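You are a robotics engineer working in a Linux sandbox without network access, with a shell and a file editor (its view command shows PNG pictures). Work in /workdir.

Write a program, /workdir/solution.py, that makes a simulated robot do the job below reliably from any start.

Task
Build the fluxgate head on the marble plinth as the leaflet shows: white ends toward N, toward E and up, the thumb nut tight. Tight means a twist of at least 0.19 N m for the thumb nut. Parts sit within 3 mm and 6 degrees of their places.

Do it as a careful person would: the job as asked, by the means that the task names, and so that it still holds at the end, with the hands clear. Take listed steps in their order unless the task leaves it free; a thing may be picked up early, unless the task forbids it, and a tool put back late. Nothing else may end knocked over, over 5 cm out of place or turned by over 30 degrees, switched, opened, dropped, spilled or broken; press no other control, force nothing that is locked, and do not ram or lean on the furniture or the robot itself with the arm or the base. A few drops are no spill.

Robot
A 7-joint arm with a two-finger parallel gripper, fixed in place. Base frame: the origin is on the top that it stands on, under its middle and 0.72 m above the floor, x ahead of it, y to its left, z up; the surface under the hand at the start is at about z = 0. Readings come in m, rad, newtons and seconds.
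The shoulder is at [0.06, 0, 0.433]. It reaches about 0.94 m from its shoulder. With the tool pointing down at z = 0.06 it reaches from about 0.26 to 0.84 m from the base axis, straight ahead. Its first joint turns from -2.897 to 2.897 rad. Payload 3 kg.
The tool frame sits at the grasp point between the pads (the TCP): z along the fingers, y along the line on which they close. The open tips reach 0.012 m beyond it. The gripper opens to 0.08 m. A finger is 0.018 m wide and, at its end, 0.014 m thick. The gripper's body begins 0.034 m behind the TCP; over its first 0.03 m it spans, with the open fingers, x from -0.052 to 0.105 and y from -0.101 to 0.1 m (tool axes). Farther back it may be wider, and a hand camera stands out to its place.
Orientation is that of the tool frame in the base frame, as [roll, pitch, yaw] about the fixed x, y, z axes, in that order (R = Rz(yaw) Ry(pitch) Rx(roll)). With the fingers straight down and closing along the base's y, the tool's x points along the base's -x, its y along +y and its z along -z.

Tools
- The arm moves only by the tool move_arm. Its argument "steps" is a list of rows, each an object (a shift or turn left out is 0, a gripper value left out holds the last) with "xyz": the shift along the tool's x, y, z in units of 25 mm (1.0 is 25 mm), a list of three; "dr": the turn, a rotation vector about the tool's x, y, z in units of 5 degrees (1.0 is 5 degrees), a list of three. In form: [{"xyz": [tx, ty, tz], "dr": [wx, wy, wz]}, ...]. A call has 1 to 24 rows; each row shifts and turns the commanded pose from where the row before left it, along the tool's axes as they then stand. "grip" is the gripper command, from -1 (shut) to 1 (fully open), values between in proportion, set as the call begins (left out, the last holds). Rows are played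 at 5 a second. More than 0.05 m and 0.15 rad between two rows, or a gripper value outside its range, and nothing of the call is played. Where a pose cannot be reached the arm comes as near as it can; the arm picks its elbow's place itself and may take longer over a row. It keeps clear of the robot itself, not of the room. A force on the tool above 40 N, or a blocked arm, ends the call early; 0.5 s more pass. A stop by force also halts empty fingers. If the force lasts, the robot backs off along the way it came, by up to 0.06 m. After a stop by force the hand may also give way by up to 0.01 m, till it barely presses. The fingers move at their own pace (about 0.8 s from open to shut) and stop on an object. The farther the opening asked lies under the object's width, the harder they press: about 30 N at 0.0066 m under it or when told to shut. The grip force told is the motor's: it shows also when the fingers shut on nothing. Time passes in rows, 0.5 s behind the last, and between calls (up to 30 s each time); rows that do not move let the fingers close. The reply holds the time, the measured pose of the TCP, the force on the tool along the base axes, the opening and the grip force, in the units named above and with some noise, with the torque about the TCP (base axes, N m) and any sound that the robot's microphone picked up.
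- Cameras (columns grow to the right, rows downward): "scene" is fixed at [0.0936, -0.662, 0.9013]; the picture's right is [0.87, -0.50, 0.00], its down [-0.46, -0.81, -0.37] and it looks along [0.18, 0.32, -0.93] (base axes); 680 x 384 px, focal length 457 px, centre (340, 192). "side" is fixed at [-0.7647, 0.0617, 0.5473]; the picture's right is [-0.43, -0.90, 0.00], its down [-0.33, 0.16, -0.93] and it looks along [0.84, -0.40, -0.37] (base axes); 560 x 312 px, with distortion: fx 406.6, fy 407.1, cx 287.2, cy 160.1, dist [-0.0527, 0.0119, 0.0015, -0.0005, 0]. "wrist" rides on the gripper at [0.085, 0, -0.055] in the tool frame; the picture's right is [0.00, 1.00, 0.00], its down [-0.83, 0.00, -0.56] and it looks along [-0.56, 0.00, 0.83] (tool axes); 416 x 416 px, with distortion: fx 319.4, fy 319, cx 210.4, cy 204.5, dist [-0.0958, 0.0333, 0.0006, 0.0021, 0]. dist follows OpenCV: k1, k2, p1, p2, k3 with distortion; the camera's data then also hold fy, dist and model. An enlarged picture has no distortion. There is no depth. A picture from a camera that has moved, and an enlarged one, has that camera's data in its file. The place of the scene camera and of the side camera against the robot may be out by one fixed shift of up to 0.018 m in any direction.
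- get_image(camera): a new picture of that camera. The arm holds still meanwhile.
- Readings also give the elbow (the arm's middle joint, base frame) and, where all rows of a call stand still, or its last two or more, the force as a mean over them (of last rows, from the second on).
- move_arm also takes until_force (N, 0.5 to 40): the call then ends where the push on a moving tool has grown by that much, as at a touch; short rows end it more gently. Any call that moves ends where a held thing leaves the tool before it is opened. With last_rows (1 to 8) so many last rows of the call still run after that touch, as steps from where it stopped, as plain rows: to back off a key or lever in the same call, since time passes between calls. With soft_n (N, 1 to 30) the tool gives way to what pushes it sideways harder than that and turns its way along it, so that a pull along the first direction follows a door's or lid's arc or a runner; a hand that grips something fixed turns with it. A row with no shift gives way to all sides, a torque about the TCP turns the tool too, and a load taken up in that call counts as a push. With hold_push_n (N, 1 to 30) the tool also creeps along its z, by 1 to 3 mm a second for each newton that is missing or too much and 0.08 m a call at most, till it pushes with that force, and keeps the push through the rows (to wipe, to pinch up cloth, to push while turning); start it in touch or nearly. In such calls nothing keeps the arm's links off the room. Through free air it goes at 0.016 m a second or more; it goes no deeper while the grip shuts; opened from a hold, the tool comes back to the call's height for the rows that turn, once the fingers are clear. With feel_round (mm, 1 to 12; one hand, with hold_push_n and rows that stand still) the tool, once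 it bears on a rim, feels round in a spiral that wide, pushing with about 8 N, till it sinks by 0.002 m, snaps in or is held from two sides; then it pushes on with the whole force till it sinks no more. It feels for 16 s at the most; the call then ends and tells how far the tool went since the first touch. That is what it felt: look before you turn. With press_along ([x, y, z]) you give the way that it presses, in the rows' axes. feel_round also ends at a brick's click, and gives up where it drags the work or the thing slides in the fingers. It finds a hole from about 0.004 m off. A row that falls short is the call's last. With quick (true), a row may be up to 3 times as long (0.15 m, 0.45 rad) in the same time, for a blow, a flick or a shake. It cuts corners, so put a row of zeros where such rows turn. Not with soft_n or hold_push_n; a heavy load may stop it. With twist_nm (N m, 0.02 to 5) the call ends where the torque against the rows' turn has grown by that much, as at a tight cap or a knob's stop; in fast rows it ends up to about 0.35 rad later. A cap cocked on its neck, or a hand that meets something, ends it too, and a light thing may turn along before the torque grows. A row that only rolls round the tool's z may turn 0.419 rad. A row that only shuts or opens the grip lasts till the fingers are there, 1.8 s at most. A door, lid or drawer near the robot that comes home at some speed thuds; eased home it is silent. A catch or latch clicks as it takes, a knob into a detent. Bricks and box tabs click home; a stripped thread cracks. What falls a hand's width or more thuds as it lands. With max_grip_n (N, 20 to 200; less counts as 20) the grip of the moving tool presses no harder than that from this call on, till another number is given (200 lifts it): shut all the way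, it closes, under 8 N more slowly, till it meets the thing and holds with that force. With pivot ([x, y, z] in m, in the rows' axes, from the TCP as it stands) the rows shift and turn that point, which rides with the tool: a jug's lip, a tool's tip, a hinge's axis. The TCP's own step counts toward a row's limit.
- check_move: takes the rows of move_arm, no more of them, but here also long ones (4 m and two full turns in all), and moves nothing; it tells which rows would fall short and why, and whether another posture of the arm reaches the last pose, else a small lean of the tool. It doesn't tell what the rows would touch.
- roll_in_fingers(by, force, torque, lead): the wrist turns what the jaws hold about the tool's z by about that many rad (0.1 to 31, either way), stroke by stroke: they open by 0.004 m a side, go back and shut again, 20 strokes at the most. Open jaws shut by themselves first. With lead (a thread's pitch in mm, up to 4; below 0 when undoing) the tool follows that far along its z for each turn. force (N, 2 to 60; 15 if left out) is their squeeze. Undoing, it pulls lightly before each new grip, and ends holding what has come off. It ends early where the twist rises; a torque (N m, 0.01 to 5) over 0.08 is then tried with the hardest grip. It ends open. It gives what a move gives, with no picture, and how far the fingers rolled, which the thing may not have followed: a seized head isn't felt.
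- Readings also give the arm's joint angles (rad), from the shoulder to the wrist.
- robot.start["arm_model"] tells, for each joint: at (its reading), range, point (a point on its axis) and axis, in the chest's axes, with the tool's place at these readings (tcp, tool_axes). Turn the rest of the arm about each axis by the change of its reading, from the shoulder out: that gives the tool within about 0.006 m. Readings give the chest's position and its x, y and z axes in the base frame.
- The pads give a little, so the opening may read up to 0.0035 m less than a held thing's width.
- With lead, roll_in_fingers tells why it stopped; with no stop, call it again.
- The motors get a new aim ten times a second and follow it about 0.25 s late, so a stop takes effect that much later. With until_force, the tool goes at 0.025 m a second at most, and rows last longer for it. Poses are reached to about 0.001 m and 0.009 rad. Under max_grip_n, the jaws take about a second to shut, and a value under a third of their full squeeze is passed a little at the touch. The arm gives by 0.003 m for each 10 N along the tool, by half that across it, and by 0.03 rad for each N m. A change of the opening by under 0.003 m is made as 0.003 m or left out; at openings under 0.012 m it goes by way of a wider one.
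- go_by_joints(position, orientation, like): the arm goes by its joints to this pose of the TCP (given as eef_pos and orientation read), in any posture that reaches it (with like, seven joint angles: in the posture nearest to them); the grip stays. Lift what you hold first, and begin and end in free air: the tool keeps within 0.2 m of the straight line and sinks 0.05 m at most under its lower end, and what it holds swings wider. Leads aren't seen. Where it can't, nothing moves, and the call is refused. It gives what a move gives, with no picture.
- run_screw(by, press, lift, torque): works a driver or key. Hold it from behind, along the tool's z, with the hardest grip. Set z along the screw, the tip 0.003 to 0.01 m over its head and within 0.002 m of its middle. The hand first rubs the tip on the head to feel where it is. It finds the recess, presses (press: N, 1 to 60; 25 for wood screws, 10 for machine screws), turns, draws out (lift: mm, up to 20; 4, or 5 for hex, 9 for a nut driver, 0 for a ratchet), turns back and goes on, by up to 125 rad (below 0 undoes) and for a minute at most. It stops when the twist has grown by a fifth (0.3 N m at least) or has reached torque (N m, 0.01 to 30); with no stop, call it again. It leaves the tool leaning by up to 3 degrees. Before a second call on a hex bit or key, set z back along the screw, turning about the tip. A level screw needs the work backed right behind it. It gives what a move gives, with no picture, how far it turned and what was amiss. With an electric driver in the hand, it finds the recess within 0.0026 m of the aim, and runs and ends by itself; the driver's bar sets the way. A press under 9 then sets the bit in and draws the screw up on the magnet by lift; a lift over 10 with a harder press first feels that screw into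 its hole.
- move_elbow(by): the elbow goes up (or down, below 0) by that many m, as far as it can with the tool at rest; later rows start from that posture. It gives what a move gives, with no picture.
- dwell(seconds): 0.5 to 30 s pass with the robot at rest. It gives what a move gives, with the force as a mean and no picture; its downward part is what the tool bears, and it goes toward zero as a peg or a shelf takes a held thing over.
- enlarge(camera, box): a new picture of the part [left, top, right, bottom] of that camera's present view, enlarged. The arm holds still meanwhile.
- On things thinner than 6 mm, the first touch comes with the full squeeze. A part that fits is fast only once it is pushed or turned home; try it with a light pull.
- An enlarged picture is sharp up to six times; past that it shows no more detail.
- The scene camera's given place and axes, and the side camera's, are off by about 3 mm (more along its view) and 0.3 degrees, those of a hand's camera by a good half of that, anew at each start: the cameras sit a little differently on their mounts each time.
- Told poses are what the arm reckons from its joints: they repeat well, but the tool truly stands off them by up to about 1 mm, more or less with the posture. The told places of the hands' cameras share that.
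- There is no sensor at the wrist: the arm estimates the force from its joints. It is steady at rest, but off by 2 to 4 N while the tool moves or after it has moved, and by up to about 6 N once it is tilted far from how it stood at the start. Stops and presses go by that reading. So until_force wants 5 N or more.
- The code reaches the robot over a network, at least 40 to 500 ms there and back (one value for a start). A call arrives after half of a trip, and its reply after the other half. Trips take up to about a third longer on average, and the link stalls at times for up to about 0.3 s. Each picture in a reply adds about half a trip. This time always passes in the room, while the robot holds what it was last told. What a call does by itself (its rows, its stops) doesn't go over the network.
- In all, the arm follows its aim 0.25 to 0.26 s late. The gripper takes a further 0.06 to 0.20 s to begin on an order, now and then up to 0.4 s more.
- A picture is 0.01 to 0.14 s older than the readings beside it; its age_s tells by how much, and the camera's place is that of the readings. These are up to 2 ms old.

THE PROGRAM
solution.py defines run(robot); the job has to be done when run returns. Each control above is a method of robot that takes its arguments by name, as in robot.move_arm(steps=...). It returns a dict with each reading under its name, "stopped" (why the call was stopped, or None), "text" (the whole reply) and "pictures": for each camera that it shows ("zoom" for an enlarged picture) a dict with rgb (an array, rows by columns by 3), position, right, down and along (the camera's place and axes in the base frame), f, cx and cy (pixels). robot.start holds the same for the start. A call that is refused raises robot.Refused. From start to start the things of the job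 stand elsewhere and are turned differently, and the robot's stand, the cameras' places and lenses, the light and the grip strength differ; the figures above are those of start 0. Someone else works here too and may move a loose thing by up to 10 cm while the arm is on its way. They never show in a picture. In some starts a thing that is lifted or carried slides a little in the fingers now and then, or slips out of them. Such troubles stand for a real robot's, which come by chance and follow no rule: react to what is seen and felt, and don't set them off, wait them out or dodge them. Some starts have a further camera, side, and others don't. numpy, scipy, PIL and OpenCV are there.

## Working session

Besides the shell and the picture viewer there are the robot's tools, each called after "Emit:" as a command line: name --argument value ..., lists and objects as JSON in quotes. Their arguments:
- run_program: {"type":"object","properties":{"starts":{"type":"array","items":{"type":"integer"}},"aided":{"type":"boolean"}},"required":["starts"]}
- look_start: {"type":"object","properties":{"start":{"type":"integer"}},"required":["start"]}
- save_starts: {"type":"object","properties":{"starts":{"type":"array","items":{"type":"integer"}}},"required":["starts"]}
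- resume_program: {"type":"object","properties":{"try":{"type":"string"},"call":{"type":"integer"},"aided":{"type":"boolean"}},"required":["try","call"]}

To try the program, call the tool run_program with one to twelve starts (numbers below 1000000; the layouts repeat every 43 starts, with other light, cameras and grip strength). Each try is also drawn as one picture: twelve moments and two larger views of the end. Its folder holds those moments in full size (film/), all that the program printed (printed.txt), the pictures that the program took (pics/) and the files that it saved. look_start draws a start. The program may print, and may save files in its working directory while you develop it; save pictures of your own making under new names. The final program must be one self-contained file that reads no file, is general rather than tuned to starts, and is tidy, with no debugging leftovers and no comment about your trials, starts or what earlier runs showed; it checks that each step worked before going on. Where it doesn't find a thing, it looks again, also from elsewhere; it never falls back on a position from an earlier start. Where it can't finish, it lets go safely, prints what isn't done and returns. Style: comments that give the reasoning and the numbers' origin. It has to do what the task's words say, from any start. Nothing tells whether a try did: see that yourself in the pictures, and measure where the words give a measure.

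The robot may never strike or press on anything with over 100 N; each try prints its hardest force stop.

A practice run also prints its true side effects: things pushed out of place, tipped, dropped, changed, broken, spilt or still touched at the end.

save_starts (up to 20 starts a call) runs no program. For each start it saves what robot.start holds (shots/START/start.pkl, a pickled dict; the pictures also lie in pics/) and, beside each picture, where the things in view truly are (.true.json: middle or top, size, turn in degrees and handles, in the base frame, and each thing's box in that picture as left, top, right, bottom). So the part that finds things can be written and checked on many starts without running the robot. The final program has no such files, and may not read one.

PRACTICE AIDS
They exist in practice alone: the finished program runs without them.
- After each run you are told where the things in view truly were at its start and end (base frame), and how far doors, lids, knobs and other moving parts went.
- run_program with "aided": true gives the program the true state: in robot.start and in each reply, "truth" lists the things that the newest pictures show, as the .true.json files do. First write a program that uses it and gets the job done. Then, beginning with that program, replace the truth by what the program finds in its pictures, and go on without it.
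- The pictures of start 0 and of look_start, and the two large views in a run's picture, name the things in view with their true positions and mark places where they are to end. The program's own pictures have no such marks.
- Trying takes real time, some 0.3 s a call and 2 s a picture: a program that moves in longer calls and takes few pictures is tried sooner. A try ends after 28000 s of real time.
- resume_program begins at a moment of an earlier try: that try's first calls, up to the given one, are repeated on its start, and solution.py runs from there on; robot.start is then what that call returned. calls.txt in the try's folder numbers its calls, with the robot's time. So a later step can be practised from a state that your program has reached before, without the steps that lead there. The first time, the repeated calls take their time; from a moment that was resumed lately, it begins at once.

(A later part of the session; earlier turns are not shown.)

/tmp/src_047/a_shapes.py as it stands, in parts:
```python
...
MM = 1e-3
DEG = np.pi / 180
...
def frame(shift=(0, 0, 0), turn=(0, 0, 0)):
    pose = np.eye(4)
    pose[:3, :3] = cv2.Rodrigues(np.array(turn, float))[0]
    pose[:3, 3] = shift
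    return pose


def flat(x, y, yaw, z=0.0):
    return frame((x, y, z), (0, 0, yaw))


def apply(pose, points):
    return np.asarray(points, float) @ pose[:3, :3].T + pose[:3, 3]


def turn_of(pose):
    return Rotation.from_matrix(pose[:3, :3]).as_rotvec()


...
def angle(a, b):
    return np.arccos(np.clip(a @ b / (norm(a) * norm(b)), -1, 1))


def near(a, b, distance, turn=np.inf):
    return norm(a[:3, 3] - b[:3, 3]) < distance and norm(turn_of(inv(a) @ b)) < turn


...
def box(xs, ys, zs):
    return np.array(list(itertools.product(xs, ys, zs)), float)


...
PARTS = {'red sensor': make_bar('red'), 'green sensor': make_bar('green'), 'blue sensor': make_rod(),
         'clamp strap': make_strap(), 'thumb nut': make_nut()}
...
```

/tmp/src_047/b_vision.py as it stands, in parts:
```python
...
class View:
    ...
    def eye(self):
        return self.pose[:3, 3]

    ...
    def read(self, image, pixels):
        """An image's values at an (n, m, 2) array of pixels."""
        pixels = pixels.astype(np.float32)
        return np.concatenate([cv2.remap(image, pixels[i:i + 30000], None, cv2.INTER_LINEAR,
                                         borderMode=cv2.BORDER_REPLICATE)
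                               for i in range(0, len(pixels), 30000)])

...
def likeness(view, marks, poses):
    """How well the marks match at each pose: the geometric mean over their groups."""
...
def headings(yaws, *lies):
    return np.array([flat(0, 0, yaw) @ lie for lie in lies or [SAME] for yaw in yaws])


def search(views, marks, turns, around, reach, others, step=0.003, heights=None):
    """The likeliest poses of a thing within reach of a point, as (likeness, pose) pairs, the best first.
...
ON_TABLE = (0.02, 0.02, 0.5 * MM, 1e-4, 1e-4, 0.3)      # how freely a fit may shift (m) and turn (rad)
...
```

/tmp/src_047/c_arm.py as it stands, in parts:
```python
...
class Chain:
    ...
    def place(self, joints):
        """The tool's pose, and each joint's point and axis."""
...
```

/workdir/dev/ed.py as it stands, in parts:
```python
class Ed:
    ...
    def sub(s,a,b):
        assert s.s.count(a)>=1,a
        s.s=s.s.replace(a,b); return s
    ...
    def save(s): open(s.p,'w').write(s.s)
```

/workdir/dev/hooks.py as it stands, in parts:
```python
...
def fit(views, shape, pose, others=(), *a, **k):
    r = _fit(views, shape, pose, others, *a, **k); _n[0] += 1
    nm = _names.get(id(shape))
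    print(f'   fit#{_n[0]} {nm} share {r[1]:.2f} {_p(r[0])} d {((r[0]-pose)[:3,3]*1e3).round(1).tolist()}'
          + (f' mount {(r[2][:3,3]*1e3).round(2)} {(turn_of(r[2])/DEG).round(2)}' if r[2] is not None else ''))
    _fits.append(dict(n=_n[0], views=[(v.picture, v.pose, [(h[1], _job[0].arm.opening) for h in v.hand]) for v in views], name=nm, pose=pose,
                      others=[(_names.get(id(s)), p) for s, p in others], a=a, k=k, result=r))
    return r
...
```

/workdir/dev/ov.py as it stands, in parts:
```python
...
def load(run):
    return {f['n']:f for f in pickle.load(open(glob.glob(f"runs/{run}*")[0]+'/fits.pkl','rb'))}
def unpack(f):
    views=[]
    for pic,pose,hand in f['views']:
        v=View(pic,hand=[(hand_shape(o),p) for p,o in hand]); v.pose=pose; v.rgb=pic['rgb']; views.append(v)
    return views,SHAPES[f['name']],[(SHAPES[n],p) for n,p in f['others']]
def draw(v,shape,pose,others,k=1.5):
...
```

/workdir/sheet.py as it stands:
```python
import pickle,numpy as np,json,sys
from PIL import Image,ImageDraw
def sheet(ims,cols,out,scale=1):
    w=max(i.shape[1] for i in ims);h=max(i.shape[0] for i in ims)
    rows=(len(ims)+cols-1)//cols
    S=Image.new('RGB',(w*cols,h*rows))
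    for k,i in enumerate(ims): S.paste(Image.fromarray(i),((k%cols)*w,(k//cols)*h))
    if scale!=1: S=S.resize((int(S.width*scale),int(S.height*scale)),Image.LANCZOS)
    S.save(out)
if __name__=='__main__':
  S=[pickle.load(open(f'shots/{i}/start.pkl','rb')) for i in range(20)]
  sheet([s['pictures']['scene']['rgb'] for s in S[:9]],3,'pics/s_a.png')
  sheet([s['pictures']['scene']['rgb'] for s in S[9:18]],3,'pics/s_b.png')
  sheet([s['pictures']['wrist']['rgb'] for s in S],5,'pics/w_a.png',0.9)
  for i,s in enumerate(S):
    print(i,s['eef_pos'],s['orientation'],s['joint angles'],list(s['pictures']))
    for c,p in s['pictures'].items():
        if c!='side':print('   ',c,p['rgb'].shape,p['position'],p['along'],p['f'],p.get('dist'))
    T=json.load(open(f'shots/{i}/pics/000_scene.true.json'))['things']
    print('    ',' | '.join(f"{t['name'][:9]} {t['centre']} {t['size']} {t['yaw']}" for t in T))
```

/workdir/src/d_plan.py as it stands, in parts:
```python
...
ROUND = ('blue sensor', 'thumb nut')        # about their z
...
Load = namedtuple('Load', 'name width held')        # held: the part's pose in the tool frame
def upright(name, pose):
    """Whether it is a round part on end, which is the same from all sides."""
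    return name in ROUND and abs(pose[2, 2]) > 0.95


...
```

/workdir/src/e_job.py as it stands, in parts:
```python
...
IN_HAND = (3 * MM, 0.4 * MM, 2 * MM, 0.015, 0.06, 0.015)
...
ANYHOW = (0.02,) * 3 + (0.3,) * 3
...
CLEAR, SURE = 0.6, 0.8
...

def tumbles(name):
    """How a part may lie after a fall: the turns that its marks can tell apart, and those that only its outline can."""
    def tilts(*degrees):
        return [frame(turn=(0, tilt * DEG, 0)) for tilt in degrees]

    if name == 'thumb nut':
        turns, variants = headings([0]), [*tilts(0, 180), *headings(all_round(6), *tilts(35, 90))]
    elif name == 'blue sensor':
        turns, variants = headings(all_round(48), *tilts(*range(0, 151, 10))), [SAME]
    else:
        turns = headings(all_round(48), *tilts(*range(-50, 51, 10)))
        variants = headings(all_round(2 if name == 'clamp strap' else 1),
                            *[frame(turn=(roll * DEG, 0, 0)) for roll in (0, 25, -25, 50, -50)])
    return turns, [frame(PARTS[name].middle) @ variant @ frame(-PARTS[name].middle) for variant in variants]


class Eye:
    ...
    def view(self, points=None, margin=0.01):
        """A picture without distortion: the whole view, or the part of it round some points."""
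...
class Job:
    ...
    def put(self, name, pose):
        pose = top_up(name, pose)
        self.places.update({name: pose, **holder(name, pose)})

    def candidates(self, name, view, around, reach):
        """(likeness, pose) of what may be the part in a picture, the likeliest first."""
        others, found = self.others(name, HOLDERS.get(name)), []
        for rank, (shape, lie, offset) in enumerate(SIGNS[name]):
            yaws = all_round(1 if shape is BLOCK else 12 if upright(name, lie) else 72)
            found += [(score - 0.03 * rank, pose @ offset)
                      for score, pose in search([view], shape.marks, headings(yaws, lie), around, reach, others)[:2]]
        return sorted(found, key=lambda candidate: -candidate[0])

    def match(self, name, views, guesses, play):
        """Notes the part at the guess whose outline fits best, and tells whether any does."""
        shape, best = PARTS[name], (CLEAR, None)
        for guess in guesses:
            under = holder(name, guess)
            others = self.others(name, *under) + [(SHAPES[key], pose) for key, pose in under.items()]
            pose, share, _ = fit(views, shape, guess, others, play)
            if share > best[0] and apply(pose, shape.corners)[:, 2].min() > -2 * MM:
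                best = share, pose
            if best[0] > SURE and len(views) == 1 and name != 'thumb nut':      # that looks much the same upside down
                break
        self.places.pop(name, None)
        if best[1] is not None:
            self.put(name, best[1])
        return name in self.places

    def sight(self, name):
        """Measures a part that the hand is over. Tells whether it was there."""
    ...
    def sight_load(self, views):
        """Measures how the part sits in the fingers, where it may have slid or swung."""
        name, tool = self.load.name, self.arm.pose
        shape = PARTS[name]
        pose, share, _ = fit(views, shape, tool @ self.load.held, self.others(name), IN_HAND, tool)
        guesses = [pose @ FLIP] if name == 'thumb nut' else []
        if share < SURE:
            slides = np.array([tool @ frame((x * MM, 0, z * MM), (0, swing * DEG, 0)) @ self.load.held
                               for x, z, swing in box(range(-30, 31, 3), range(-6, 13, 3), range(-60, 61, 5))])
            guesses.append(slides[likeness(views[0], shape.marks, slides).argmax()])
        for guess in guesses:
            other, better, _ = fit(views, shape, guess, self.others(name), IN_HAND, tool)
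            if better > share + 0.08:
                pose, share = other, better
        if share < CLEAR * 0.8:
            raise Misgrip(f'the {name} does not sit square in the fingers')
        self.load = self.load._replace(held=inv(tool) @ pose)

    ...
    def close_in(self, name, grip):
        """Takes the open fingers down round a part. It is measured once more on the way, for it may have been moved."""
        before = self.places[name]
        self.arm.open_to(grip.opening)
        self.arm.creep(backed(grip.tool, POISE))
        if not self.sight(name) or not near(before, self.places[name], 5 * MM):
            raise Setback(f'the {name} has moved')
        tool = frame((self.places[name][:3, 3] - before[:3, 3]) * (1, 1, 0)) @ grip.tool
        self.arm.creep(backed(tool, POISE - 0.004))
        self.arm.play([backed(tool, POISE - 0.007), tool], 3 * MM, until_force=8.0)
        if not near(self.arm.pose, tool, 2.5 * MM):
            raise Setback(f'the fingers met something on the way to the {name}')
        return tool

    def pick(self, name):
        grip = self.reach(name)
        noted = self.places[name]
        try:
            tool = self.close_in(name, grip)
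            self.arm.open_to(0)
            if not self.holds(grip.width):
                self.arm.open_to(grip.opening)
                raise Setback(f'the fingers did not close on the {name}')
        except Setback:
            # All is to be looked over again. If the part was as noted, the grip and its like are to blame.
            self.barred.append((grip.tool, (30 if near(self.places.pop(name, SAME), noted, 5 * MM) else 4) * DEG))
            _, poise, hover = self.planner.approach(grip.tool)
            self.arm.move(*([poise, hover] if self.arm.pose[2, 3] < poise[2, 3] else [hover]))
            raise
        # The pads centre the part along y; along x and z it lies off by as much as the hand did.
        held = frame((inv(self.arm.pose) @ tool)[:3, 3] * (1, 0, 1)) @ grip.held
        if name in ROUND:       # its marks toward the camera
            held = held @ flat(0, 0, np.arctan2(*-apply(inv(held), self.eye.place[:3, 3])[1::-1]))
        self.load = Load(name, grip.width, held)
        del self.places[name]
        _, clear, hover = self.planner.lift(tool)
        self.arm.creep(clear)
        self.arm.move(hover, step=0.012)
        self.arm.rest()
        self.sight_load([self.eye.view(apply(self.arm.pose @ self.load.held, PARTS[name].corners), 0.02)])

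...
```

View /workdir/pics/v.png

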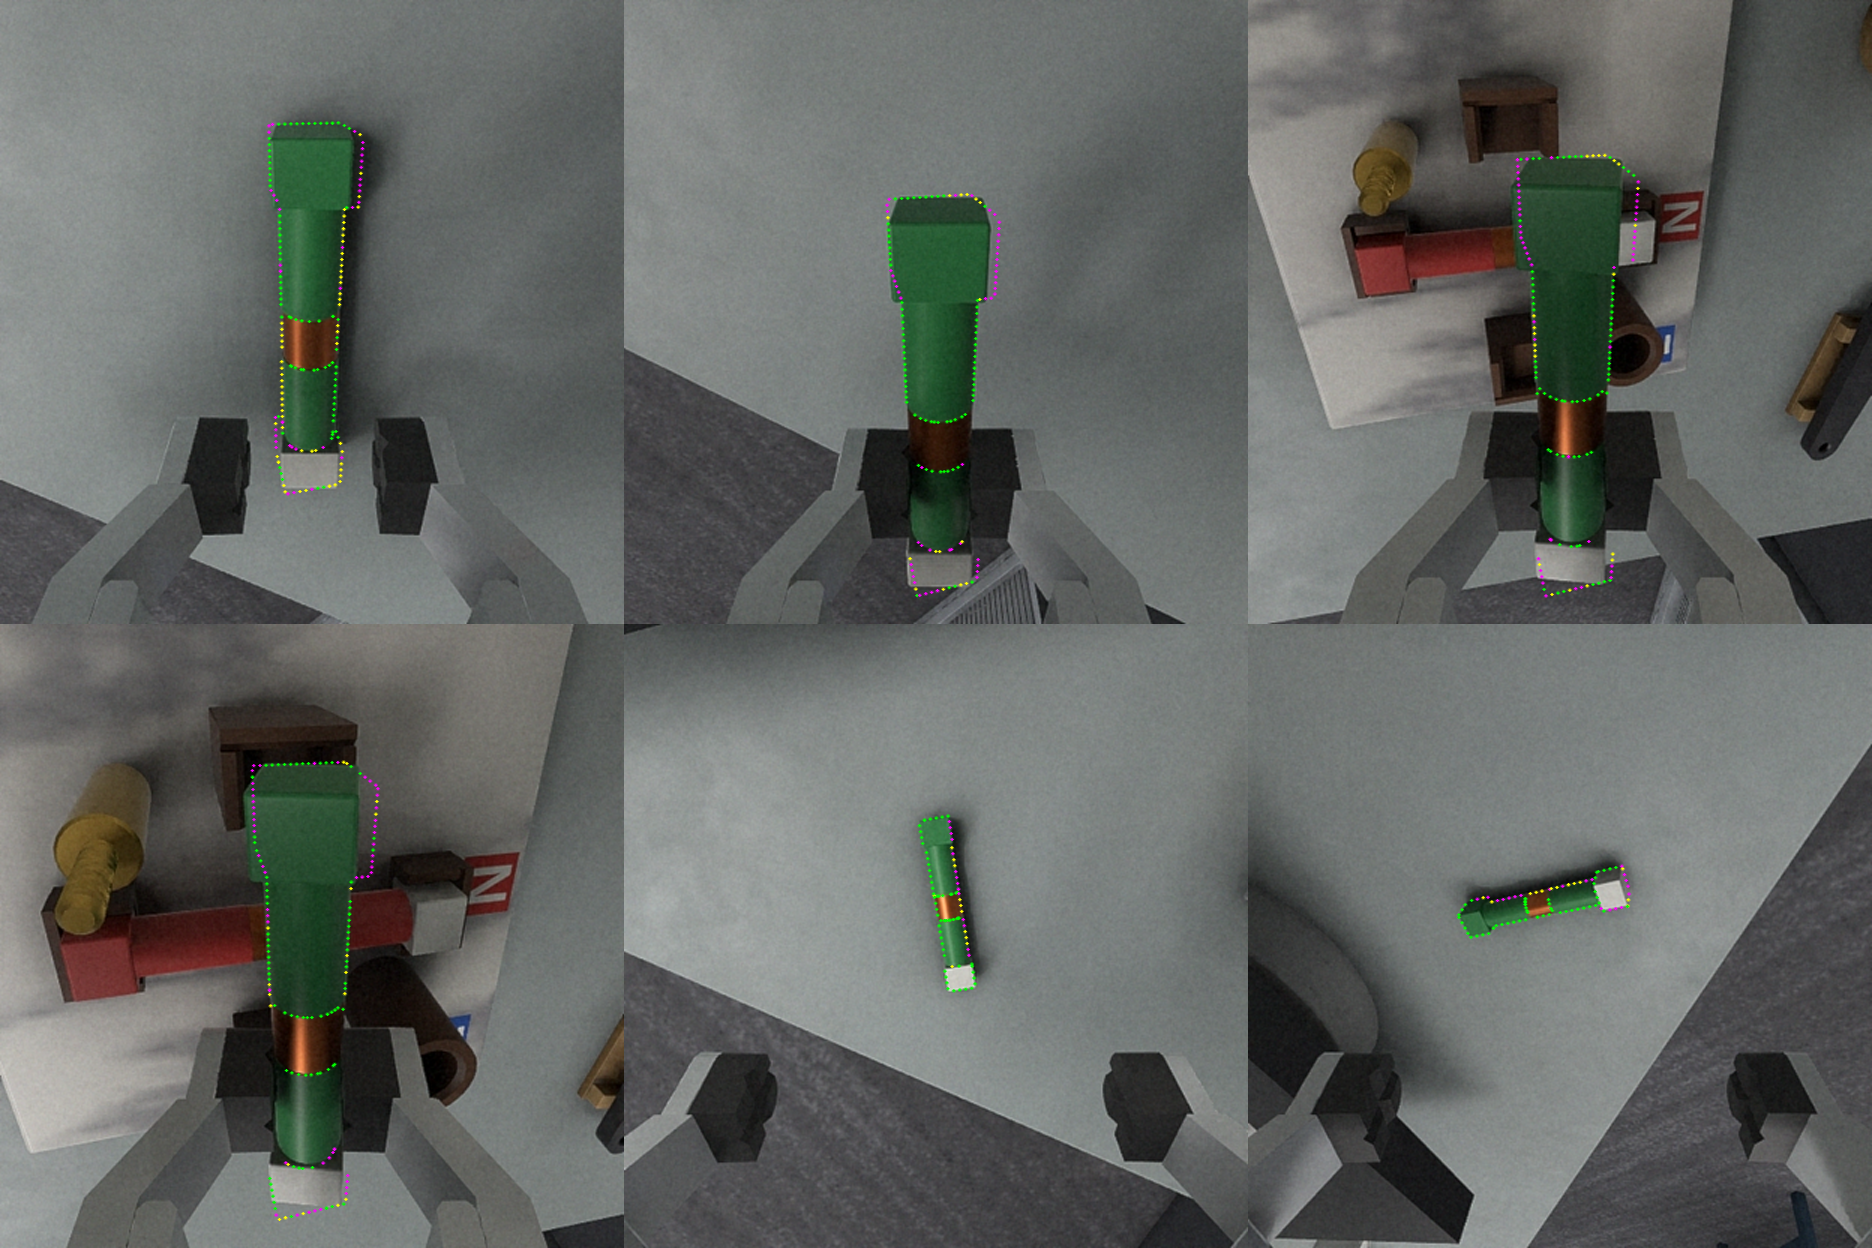

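```bash
cd /workdir && grep -n "def near" -A4 src/a_shapes.py; python - <<'EOF'
import sys; sys.path.insert(0,'dev')
from ed import Ed
Ed('src/e_job.py').sub('''def tumbles(name):''','''def marks_toward(eye, pose, pivot=0.0):
    """A round part turned till its marks face a camera: about its axis, or about a line so far along its x."""
    return pose @ flat(pivot, 0, np.arctan2(*-apply(inv(pose), eye)[1::-1])) @ flat(-pivot, 0, 0)


def tumbles(name):''').sub('''            found += [(score - 0.03 * rank, pose @ offset)
                      for score, pose in search([view], shape.marks, headings(yaws, lie), around, reach, others)[:2]]
''','''            for score, pose in search([view], shape.marks, headings(yaws, lie), around, reach, others)[:2]:
                if shape is PARTS['blue sensor'] and upright(name, lie):        # the rod stands behind its marks
                    pose = marks_toward(view.eye, pose, -5.5 * MM)
                found.append((score - 0.03 * rank, pose @ offset))
''').sub('''        if name in ROUND:       # its marks toward the camera
            held = held @ flat(0, 0, np.arctan2(*-apply(inv(held), self.eye.place[:3, 3])[1::-1]))
        self.load = Load(name, grip.width, held)
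''','''        self.load = Load(name, grip.width, marks_toward(self.eye.place[:3, 3], held) if name in ROUND else held)
''').sub("range(-6, 13, 3)","range(-6, 22, 3)").sub('''        """Notes the part at the guess whose outline fits best, and tells whether any does."""
        shape, best = PARTS[name], (CLEAR, None)
''','''        """Notes the part at the guess that fits best, of near equals the first, and tells whether any fits."""
        shape, best = PARTS[name], (CLEAR, None)
''').sub('''                best = share, pose
            if best[0] > SURE and''','''                best = share + 0.03, pose
            if best[0] > SURE and''').sub('''        if not self.sight(name) or not near(before, self.places[name], 5 * MM):
''','''        if (not self.sight(name) or not near(before, self.places[name], 5 * MM)
                or angle(before[:3, 2], self.places[name][:3, 2]) > 8 * DEG):
''').save()
EOF
python - <<'EOF'
# how often did the last sight differ in tilt, and by what margins did later guesses win?
import glob,re
for f in sorted(glob.glob('/workdir/runs/0[3-5]*/trace.txt')):
    L=[l for l in open(f).read().split('\n') if not l.startswith('      q')]
    for i,l in enumerate(L):
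        if l.startswith('match') and 'None' not in l:
            j=i-1; sh=[]
            while 'fit#' in L[j]: m=re.search(r'share ([\d.]+) \[.*?, ([-\d.]+)\] yaw ([-\d.]+) tilt ([\d.]+)',L[j]); sh.insert(0,tuple(map(float,m.groups()))); j-=1
            b=max(range(len(sh)),key=lambda k:sh[k][0]); bar=.6; w=None
            for k,s in enumerate(sh):
                if s[0]>bar: bar=s[0]+.03; w=k
            if w is not None and w!=b and (abs(sh[w][1]-sh[b][1])>1.5 or abs(sh[w][3]-sh[b][3])>4): print(f[14:26],l[6:18],'first',sh[w],'best',sh[b])
EOF
```

```text
85:def near(a, b, distance, turn=np.inf):
86-    return norm(a[:3, 3] - b[:3, 3]) < distance and norm(turn_of(inv(a) @ b)) < turn
87-
88-
89-def stations(path, step, turn=0.1):
035_start245 red sensor [ first (0.82, 8.5, 80.6, 0.9) best (0.85, 8.5, 80.6, 88.5)
050_start181 green sensor first (0.76, 8.5, -93.0, 0.6) best (0.79, 9.0, -92.8, 76.4)
```

```bash
cd /workdir && python - <<'EOF'
import sys; sys.path.insert(0,'dev')
from ed import Ed
Ed('src/e_job.py').sub("        shape, best = PARTS[name], (CLEAR, None)\n","        shape, best, least = PARTS[name], None, CLEAR\n").sub('''            if share > best[0] and apply(pose, shape.corners)[:, 2].min() > -2 * MM:
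                best = share + 0.03, pose
            if best[0] > SURE and len(views) == 1 and name != 'thumb nut':      # that looks much the same upside down
                break
        self.places.pop(name, None)
        if best[1] is not None:
            self.put(name, best[1])
''','''            if share > least and apply(pose, shape.corners)[:, 2].min() > -2 * MM:
                best, least = pose, share + 0.03
                if share > SURE and len(views) == 1 and name != 'thumb nut':    # that looks much the same upside down
                    break
        self.places.pop(name, None)
        if best is not None:
            self.put(name, best)
''').save()
EOF
cat > /tmp/t189.py <<'EOF'
import sys; sys.argv=['x']
exec(open('/workdir/dev/ov.py').read().split("if __name__")[0])
F=load('050_start189')
J=Job.__new__(Job)
for n in (74,76,92):
    views,shape,others=unpack(F[n]); J.others=lambda *a: others; J.places={}
    for v in views:
        c=J.candidates('blue sensor',v,np.array([.207,-.437,.04]),.05)
        print(n,[(round(float(s),2),(p[:3,3]*1e3).round(1).tolist()) for s,p in c[:2]], J.match('blue sensor',[v],[c[0][1]],ON_TABLE) and (J.places['blue sensor'][:3,3]*1e3).round(1), fit(views,shape,c[0][1],others,ANYHOW)[1])
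views,shape,others=unpack(F[72]); tool=F[72]['a'][1]
class A: pose=tool
J.arm=A; J.load=Load('blue sensor',.016,inv(tool)@F[72]['pose']); J.others=lambda *a: others
J.sight_load(views); print((J.load.held[:3,3]*1e3).round(1), J.load.held[:3,2].round(3), fit(views,shape,tool@J.load.held,others,IN_HAND,tool)[1])
sheet.sheet([draw(views[0],shape,tool@J.load.held,others)],1,'pics/v.png')
EOF
python /tmp/t189.py
```

```text
74 [(0.93, [202.8, -436.5, 0.0]), (0.5, [190.1, -480.0, 8.0])] [ 206.6 -436.4    0. ] 0.9041095890410958
76 [(0.83, [202.8, -436.5, 0.0]), (0.43, [210.6, -480.0, 8.0])] [ 2.065e+02 -4.365e+02 -1.000e-01] 0.84
92 [(0.88, [202.3, -437.1, -0.0]), (0.75, [205.0, -410.1, 8.0])] [ 206.4 -436.8   -0. ] 0.8872180451127819
92 [(0.62, [204.6, -435.8, -0.0]), (0.53, [180.0, -439.0, 5.0])] [ 206.2 -436.6    0. ] 0.8732394366197183
92 [(0.97, [206.0, -438.1, -0.0]), (0.73, [180.9, -451.7, 8.0])] [ 206.5 -436.5   -0. ] 0.8776978417266187Traceback (most recent call last):
  File "/tmp/t189.py", line 13, in <module>
    J.sight_load(views); print((J.load.held[:3,3]*1e3).round(1), J.load.held[:3,2].round(3), fit(views,shape,tool@J.load.held,others,IN_HAND,tool)[1])
    ~~~~~~~~~~~~^^^^^^^
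  File "<string>", line 1497, in sight_load
Misgrip: the blue sensor does not sit square in the fingers
```

View /workdir/pics/v.png

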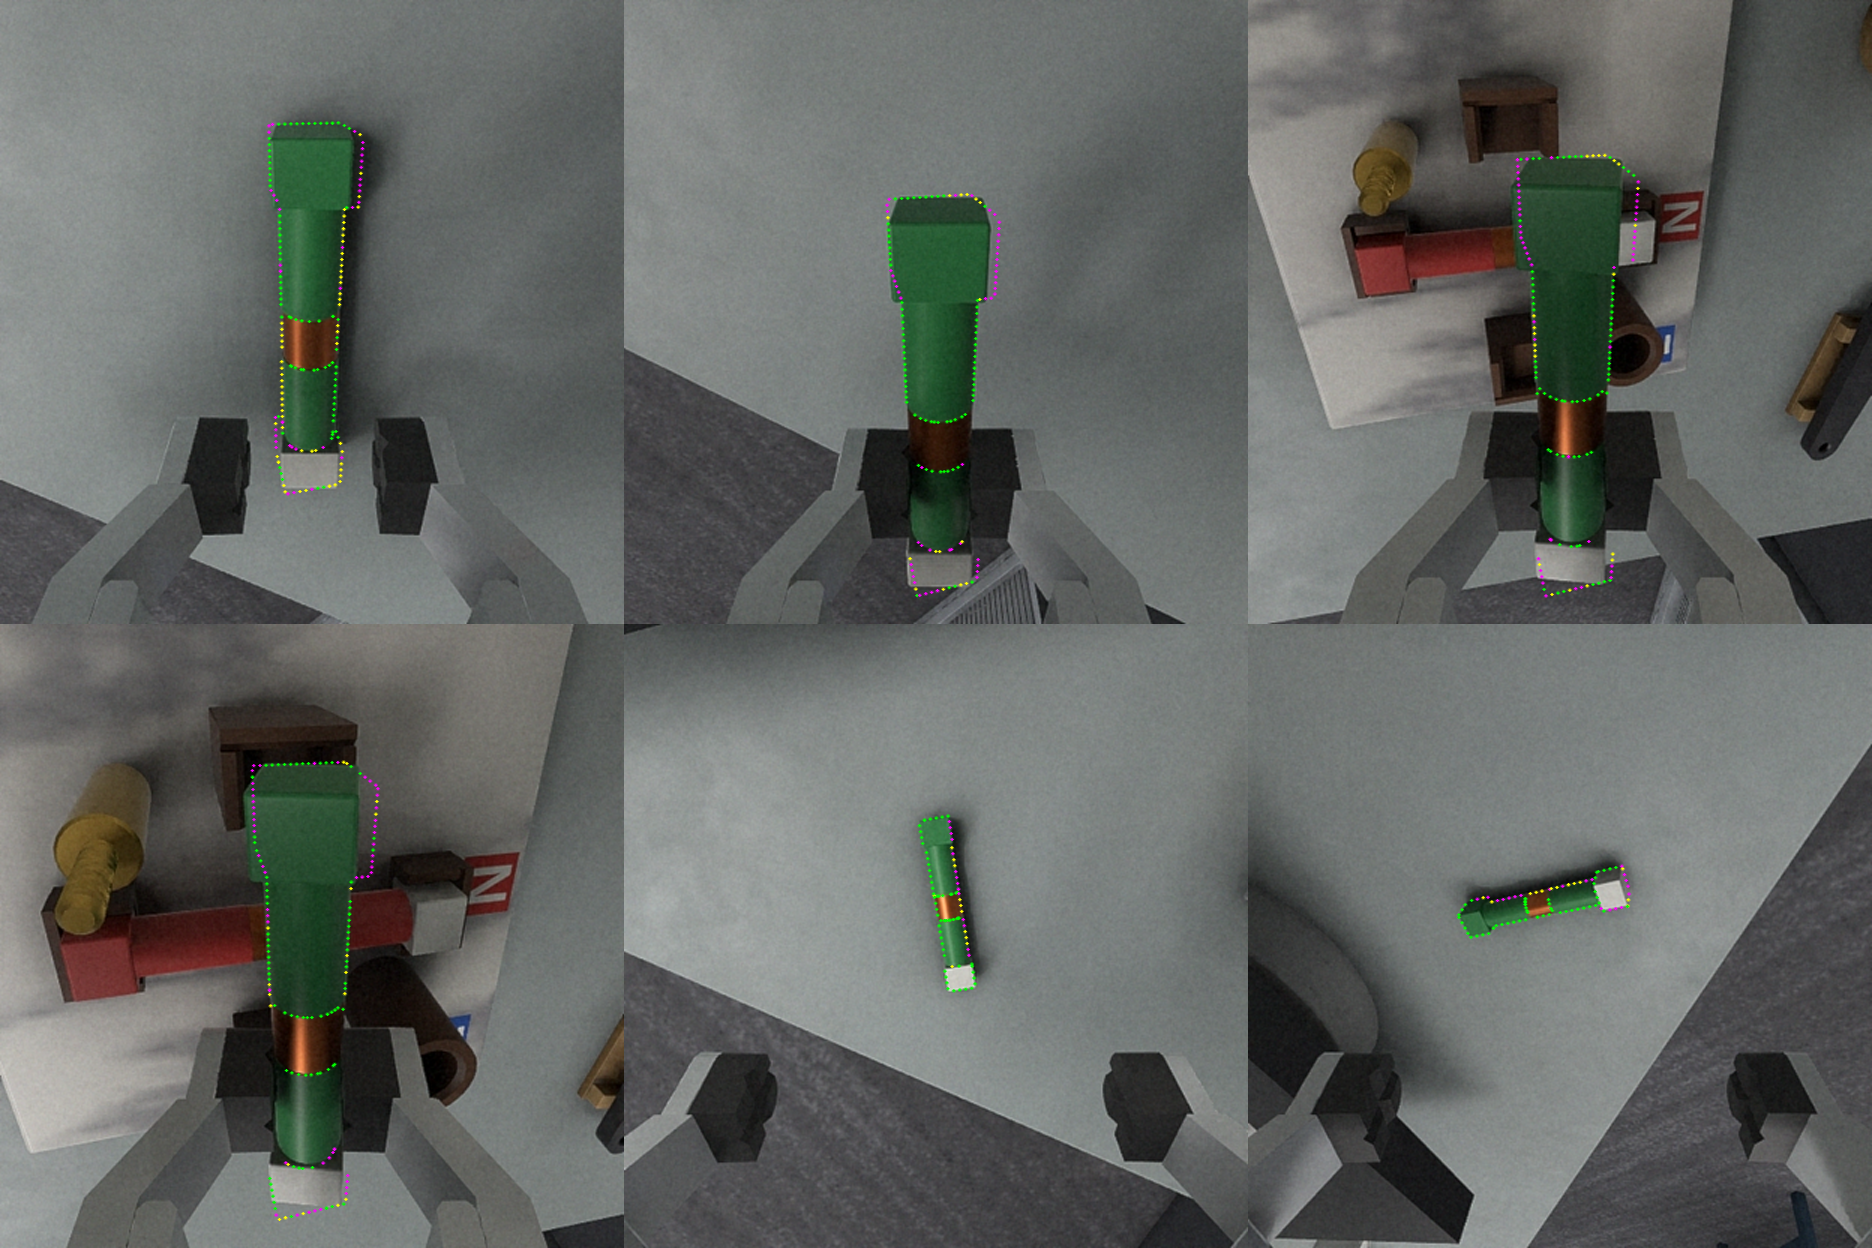

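```bash
cd /workdir && cat > /tmp/t189b.py <<'EOF'
import sys; sys.argv=['x']
exec(open('/workdir/dev/ov.py').read().split("if __name")[0])
F=load('050_start189')
views,shape,others=unpack(F[72]); tool=F[72]['a'][1]; held=inv(tool)@F[72]['pose']
B=box(range(-30, 31, 3), range(-6, 22, 3), range(-60, 61, 5))
slides = np.array([tool @ frame((x * MM, 0, z * MM), (0, swing * DEG, 0)) @ held for x, z, swing in B])
L=likeness(views[0], shape.marks, slides); ims=[]
for z in range(-6,22,3):
    k=np.where(B[:,1]==z,L,0).argmax(); t=time.time(); r=fit(views,shape,slides[k],others,IN_HAND,tool)
    print(B[k],L[k].round(2),round(r[1],2),((inv(tool)@r[0])[:3,3]*1e3).round(1),(inv(tool)@r[0])[:3,2].round(2),round(time.time()-t,2))
    if z in (6,18): ims.append(draw(views[0],shape,r[0],others))
sheet.sheet(ims,2,'pics/v.png')
EOF
python /tmp/t189b.py
```

```text
[ 27.  -6. -10.] 0.78 0.33 [11.5  0.8 60.1] [ 0.18 -0.01 -0.98] 0.07
[ 24.  -3. -10.] 0.84 0.35 [ 9.2  0.5 63.1] [ 0.17 -0.01 -0.98] 0.06
[ 21.   0. -10.] 0.85 0.38 [ 8.5  0.5 66. ] [ 0.15 -0.01 -0.99] 0.06
[ 18.   3. -10.] 0.85 0.38 [ 6.3  0.3 69.1] [ 0.14 -0.   -0.99] 0.06
[12.  6. -5.] 0.86 0.44 [ 4.2 -0.1 75.1] [ 0.08  0.   -1.  ] 0.07
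[ 15.   9. -10.] 0.88 0.46 [ 3.7 -0.2 74.9] [ 0.1  0.  -1. ] 0.07
[ 6. 12.  0.] 0.87 0.88 [ 0.4 -0.6 84.7] [ 0.01  0.   -1.  ] 0.06
[ 3. 15.  0.] 0.86 0.85 [ 0.2 -0.7 85. ] [ 0.    0.01 -1.  ] 0.04
[ 6. 18. -5.] 0.87 0.92 [-0.1 -0.6 85. ] [ 0.01  0.   -1.  ] 0.05
[ 3. 21. -5.] 0.87 0.96 [-0.3 -0.7 85.6] [ 0.    0.01 -1.  ] 0.05
```

```bash
cd /workdir && python - <<'EOF'
import sys; sys.path.insert(0,'dev')
from ed import Ed
Ed('src/e_job.py').sub('''        if share < SURE:
            slides = np.array([tool @ frame((x * MM, 0, z * MM), (0, swing * DEG, 0)) @ self.load.held
                               for x, z, swing in box(range(-30, 31, 3), range(-6, 22, 3), range(-60, 61, 5))])
            guesses.append(slides[likeness(views[0], shape.marks, slides).argmax()])
        for guess in guesses:
            other, better, _ = fit(views, shape, guess, self.others(name), IN_HAND, tool)
            if better > share + 0.08:
                pose, share = other, better
''','''        for z in range(-6, 22, 3) if share < SURE else ():      # a guess for each depth, of which the marks tell little
            slides = np.array([tool @ frame((x * MM, 0, z * MM), (0, swing * DEG, 0)) @ self.load.held
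                               for x, swing in itertools.product(range(-30, 31, 3), range(-60, 61, 5))])
            guesses.append(slides[likeness(views[0], shape.marks, slides).argmax()])
        least = share + 0.08
        for guess in guesses:
            other, better, _ = fit(views, shape, guess, self.others(name), IN_HAND, tool)
            if better > max(share, least):
                pose, share = other, better
''').save()
EOF
cat > dev/t_load.py <<'EOF'
import sys; runs=sys.argv[1:]; sys.argv=['x']
exec(open('/workdir/dev/ov.py').read().split("if __name")[0])
from multiprocessing import Pool
def one(d):
    F=load(d[5:]); out=[]; cnt=0
    for n,f in F.items():
        inh=lambda f: len(f['a'])>0 and f['a'][0]==IN_HAND
        if not inh(f) or (n-1 in F and inh(F[n-1]) and np.allclose(F[n-1]['a'][1],f['a'][1])): continue
        if f['result'][1]>=SURE: continue
        old,sh=f['result'][:2]; m=n+1
        while m in F and inh(F[m]) and np.allclose(F[m]['a'][1],f['a'][1]):
            if F[m]['result'][1]>sh+.08: old,sh=F[m]['result'][:2]
            m+=1
        views,shape,others=unpack(f); tool=f['a'][1]; J=Job.__new__(Job); cnt+=1
        J.arm=type('A',(),dict(pose=tool)); J.load=Load(f['name'],.016,inv(tool)@f['pose']); J.others=lambda *a: others
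        try: J.sight_load(views)
        except Misgrip: out.append(f'{d} #{n} {f["name"]} misgrip old {sh:.2f}'); continue
        new=tool@J.load.held; e=norm(apply(new,shape.middle)-apply(old,shape.middle))*1e3
        if e>.7: out.append(f'{d} #{n} {f["name"]} old {sh:.2f} new {fit(views,shape,new,others,IN_HAND,tool)[1]:.2f} moved {e:.1f} turn {norm(turn_of(inv(new)@old))/DEG:.1f}')
    return cnt,out
with Pool(4) as p:
    R=p.map(one,sorted(d for r in runs for d in glob.glob(f'runs/{r}_*')))
print(sum(r[0] for r in R)); [print(l) for r in R for l in r[1]]
EOF
OMP_NUM_THREADS=1 python dev/t_load.py 047 050 035
```

```text
53
runs/047_start141 #89 thumb nut old 0.56 new 0.75 moved 4.3 turn 0.5
runs/047_start239 #30 blue sensor old 0.77 new 0.80 moved 1.1 turn 0.2
runs/047_start245 #22 green sensor old 0.72 new 0.72 moved 0.8 turn 0.3
runs/050_start189 #72 blue sensor old 0.46 new 0.96 moved 13.0 turn 5.2
```

```bash
cd /workdir && grep -A26 "fit#87 " runs/047_start141/trace.txt | cut -c1-170
```

```text
   fit#87 thumb nut share 0.97 [441.8, 293.0, 74.8] yaw 105.6 tilt 1.1 d [-0.1, -0.2, 0.2]
   fit#88 thumb nut share 0.57 [441.5, 294.0, 90.3] yaw 105.6 tilt 2.1 d [-0.4, 1.3, -1.5]
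sight_load held [-0.13, 0.15, 15.14] x [-1.0, 0.012, -0.013] z [0.013, -0.0, -1.0]
pick === thumb nut  real 470s
play err [-0.7, -0.5, 0.3] t=346.0 [441.3, 292.3, 160.3] yaw -75.1 tilt 0.4 F=[-1.0, -1.2, -1.0] w=0.0251 
swing dq 0.01 q [1.0, 0.4, 0.0, 2.3, -0.0, 0.4, -1.3] t=348.2 [335.4, 431.1, 167.8] yaw -48.3 tilt 0.9 F=[-1.5, -0.5, -0.8] w=0.0248 
   fit#89 thumb nut share 0.56 [337.7, 428.8, 154.4] yaw 132.4 tilt 0.4 d [2.4, -2.3, 1.5]
   fit#90 thumb nut share 0.40 [337.1, 429.1, 170.1] yaw 132.3 tilt 4.1 d [-0.6, 0.4, -1.3]
   fit#91 thumb nut share 0.24 [320.0, 448.7, 143.4] yaw 132.4 tilt 38.2 d [1.0, -0.7, -0.7]
sight_load held [3.2, -0.07, 13.65] x [-1.0, 0.012, -0.018] z [0.019, 0.007, -1.0]
   fit#92 plinth share 0.96 [375.9, 406.4, -0.4] yaw -77.4 tilt 0.0 d [0.2, 0.1, -0.4]
play err [0.4, 0.5, 0.2] t=353.4 [333.4, 435.2, 120.6] yaw -47.9 tilt 0.9 F=[-1.5, 0.2, -0.6] w=0.0248 
   fit#93 thumb nut share 0.94 [333.9, 434.4, 106.3] yaw 132.8 tilt 0.6 d [-1.8, 1.7, -0.8]
   fit#94 thumb nut share 0.60 [333.3, 435.2, 122.4] yaw 132.8 tilt 0.6 d [-0.5, 0.6, -0.8]
sight_load held [0.7, 0.09, 14.36] x [-1.0, 0.012, -0.005] z [0.005, 0.003, -1.0]
   fit#95 plinth share 0.94 [375.8, 406.2, -0.4] yaw -77.4 tilt 0.0 d [-0.1, -0.2, -0.4]
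play err [-0.6, 0.6, -0.3] t=355.9 [334.1, 433.2, 116.8] yaw -47.9 tilt 0.6 F=[-2.6, -1.0, 0.2] w=0.0248 
play err [0.5, -0.2, 11.9] t=357.9 [335.2, 432.4, 114.0] yaw -48.4 tilt 0.6 F=[-2.0, -0.2, 0.5] w=0.0248 stopped in row 7: the force on the tool changed by as much as was
feel_round t=363.9 [335.3, 431.8, 107.3] yaw -47.7 tilt 0.3 F=[-1.9, -0.2, 1.3] w=0.0244 stopped in row 5: it sank and bears again, or is held from two sides; the command
play err [0.0, 0.0, 5.2] t=365.4 [335.3, 431.8, 107.3] yaw -47.7 tilt 0.3 F=[-1.6, -0.3, 1.3] w=0.0244 stopped in row 4: the force on the tool changed by as much as was a
lower === True h 1.2
play err [-0.4, 0.0, -0.4] t=369.3 [334.9, 431.8, 106.9] yaw -133.7 tilt 0.2 F=[-2.1, 0.2, 3.6] w=0.0244 
play err [0.0, 0.0, -4.9] t=370.8 [334.9, 431.8, 107.0] yaw -133.7 tilt 0.2 F=[-1.5, 1.2, -0.2] w=0.0244 stopped in row 4: the force on the tool changed by as much as was
thread === True
seat ===   real 527s
install === thumb nut  real 527s
roll by 13.0 rolled 13.003 strokes 6 t=422.4 [335.1, 432.0, 104.6] yaw -159.4 tilt 0.8 F=[-1.5, -1.3, -0.8] w=0.0386 
```

```bash
cd /workdir && ./build.sh dev/hooks.py && awk 'length>120' src/*.py; for d in runs/0[2-5]*; do [ -f $d/trace.txt ] && n=$(grep -c "^Once more.*left the tool" $d/trace.txt) && [ $n -gt 0 ] && echo -n "${d#runs/}:$n "; done; echo; python -m pyflakes solution.py 2>/dev/null | head; head -30 src/a_shapes.py
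```

```text
020_start50:3 021_start43:2 021_start54:1 021_start57:1 021_start61:2 026_start44:1 030_start87:2 030_start90:3 030_start94:2 030_start95:1 030_start99:1 035_start238:1 035_start240:1 035_start243:2 047_start144:2 047_start146:4 047_start237:2 050_start181:1 050_start189:2 
"""Builds the fluxgate head on its marble plinth.

The leaflet's order is kept: red sensor (white end to N), green sensor (white
end to E), blue sensor (white end up), clamp strap, thumb nut.

Every thing has a small solid model. The scene camera tells roughly where a
thing is; the hand's camera then fits the model's outline to a few tenths of a
millimetre. A held part and its seat are measured in the same pictures just
before it goes in, so errors of the camera's mount, of the arm's joints and of
the grip drop out. The same models keep the hand and the arm off the room.

Poses are 4x4 matrices in the base frame. Lengths are in m, but for the
models' own measures, which are in mm.
"""
import itertools
import math
import re
from collections import namedtuple
from contextlib import suppress
from functools import lru_cache

import cv2
import numpy as np
from numpy.linalg import inv, norm
from scipy.optimize import least_squares
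from scipy.spatial import ConvexHull
from scipy.spatial.transform import Rotation

MM = 1e-3
DEG = np.pi / 180
```

```bash
cd /workdir && grep -n "\bre\.\|math\." src/*.py; sed -i '/^import re$/d' src/a_shapes.py; ./build.sh dev/hooks.py; grep -n "\bre\." dev/hooks.py
```

```text
src/d_plan.py:81:            ways, key=lambda way: way[0] - 0.07 * math.cos(way[1] - heading)):
```

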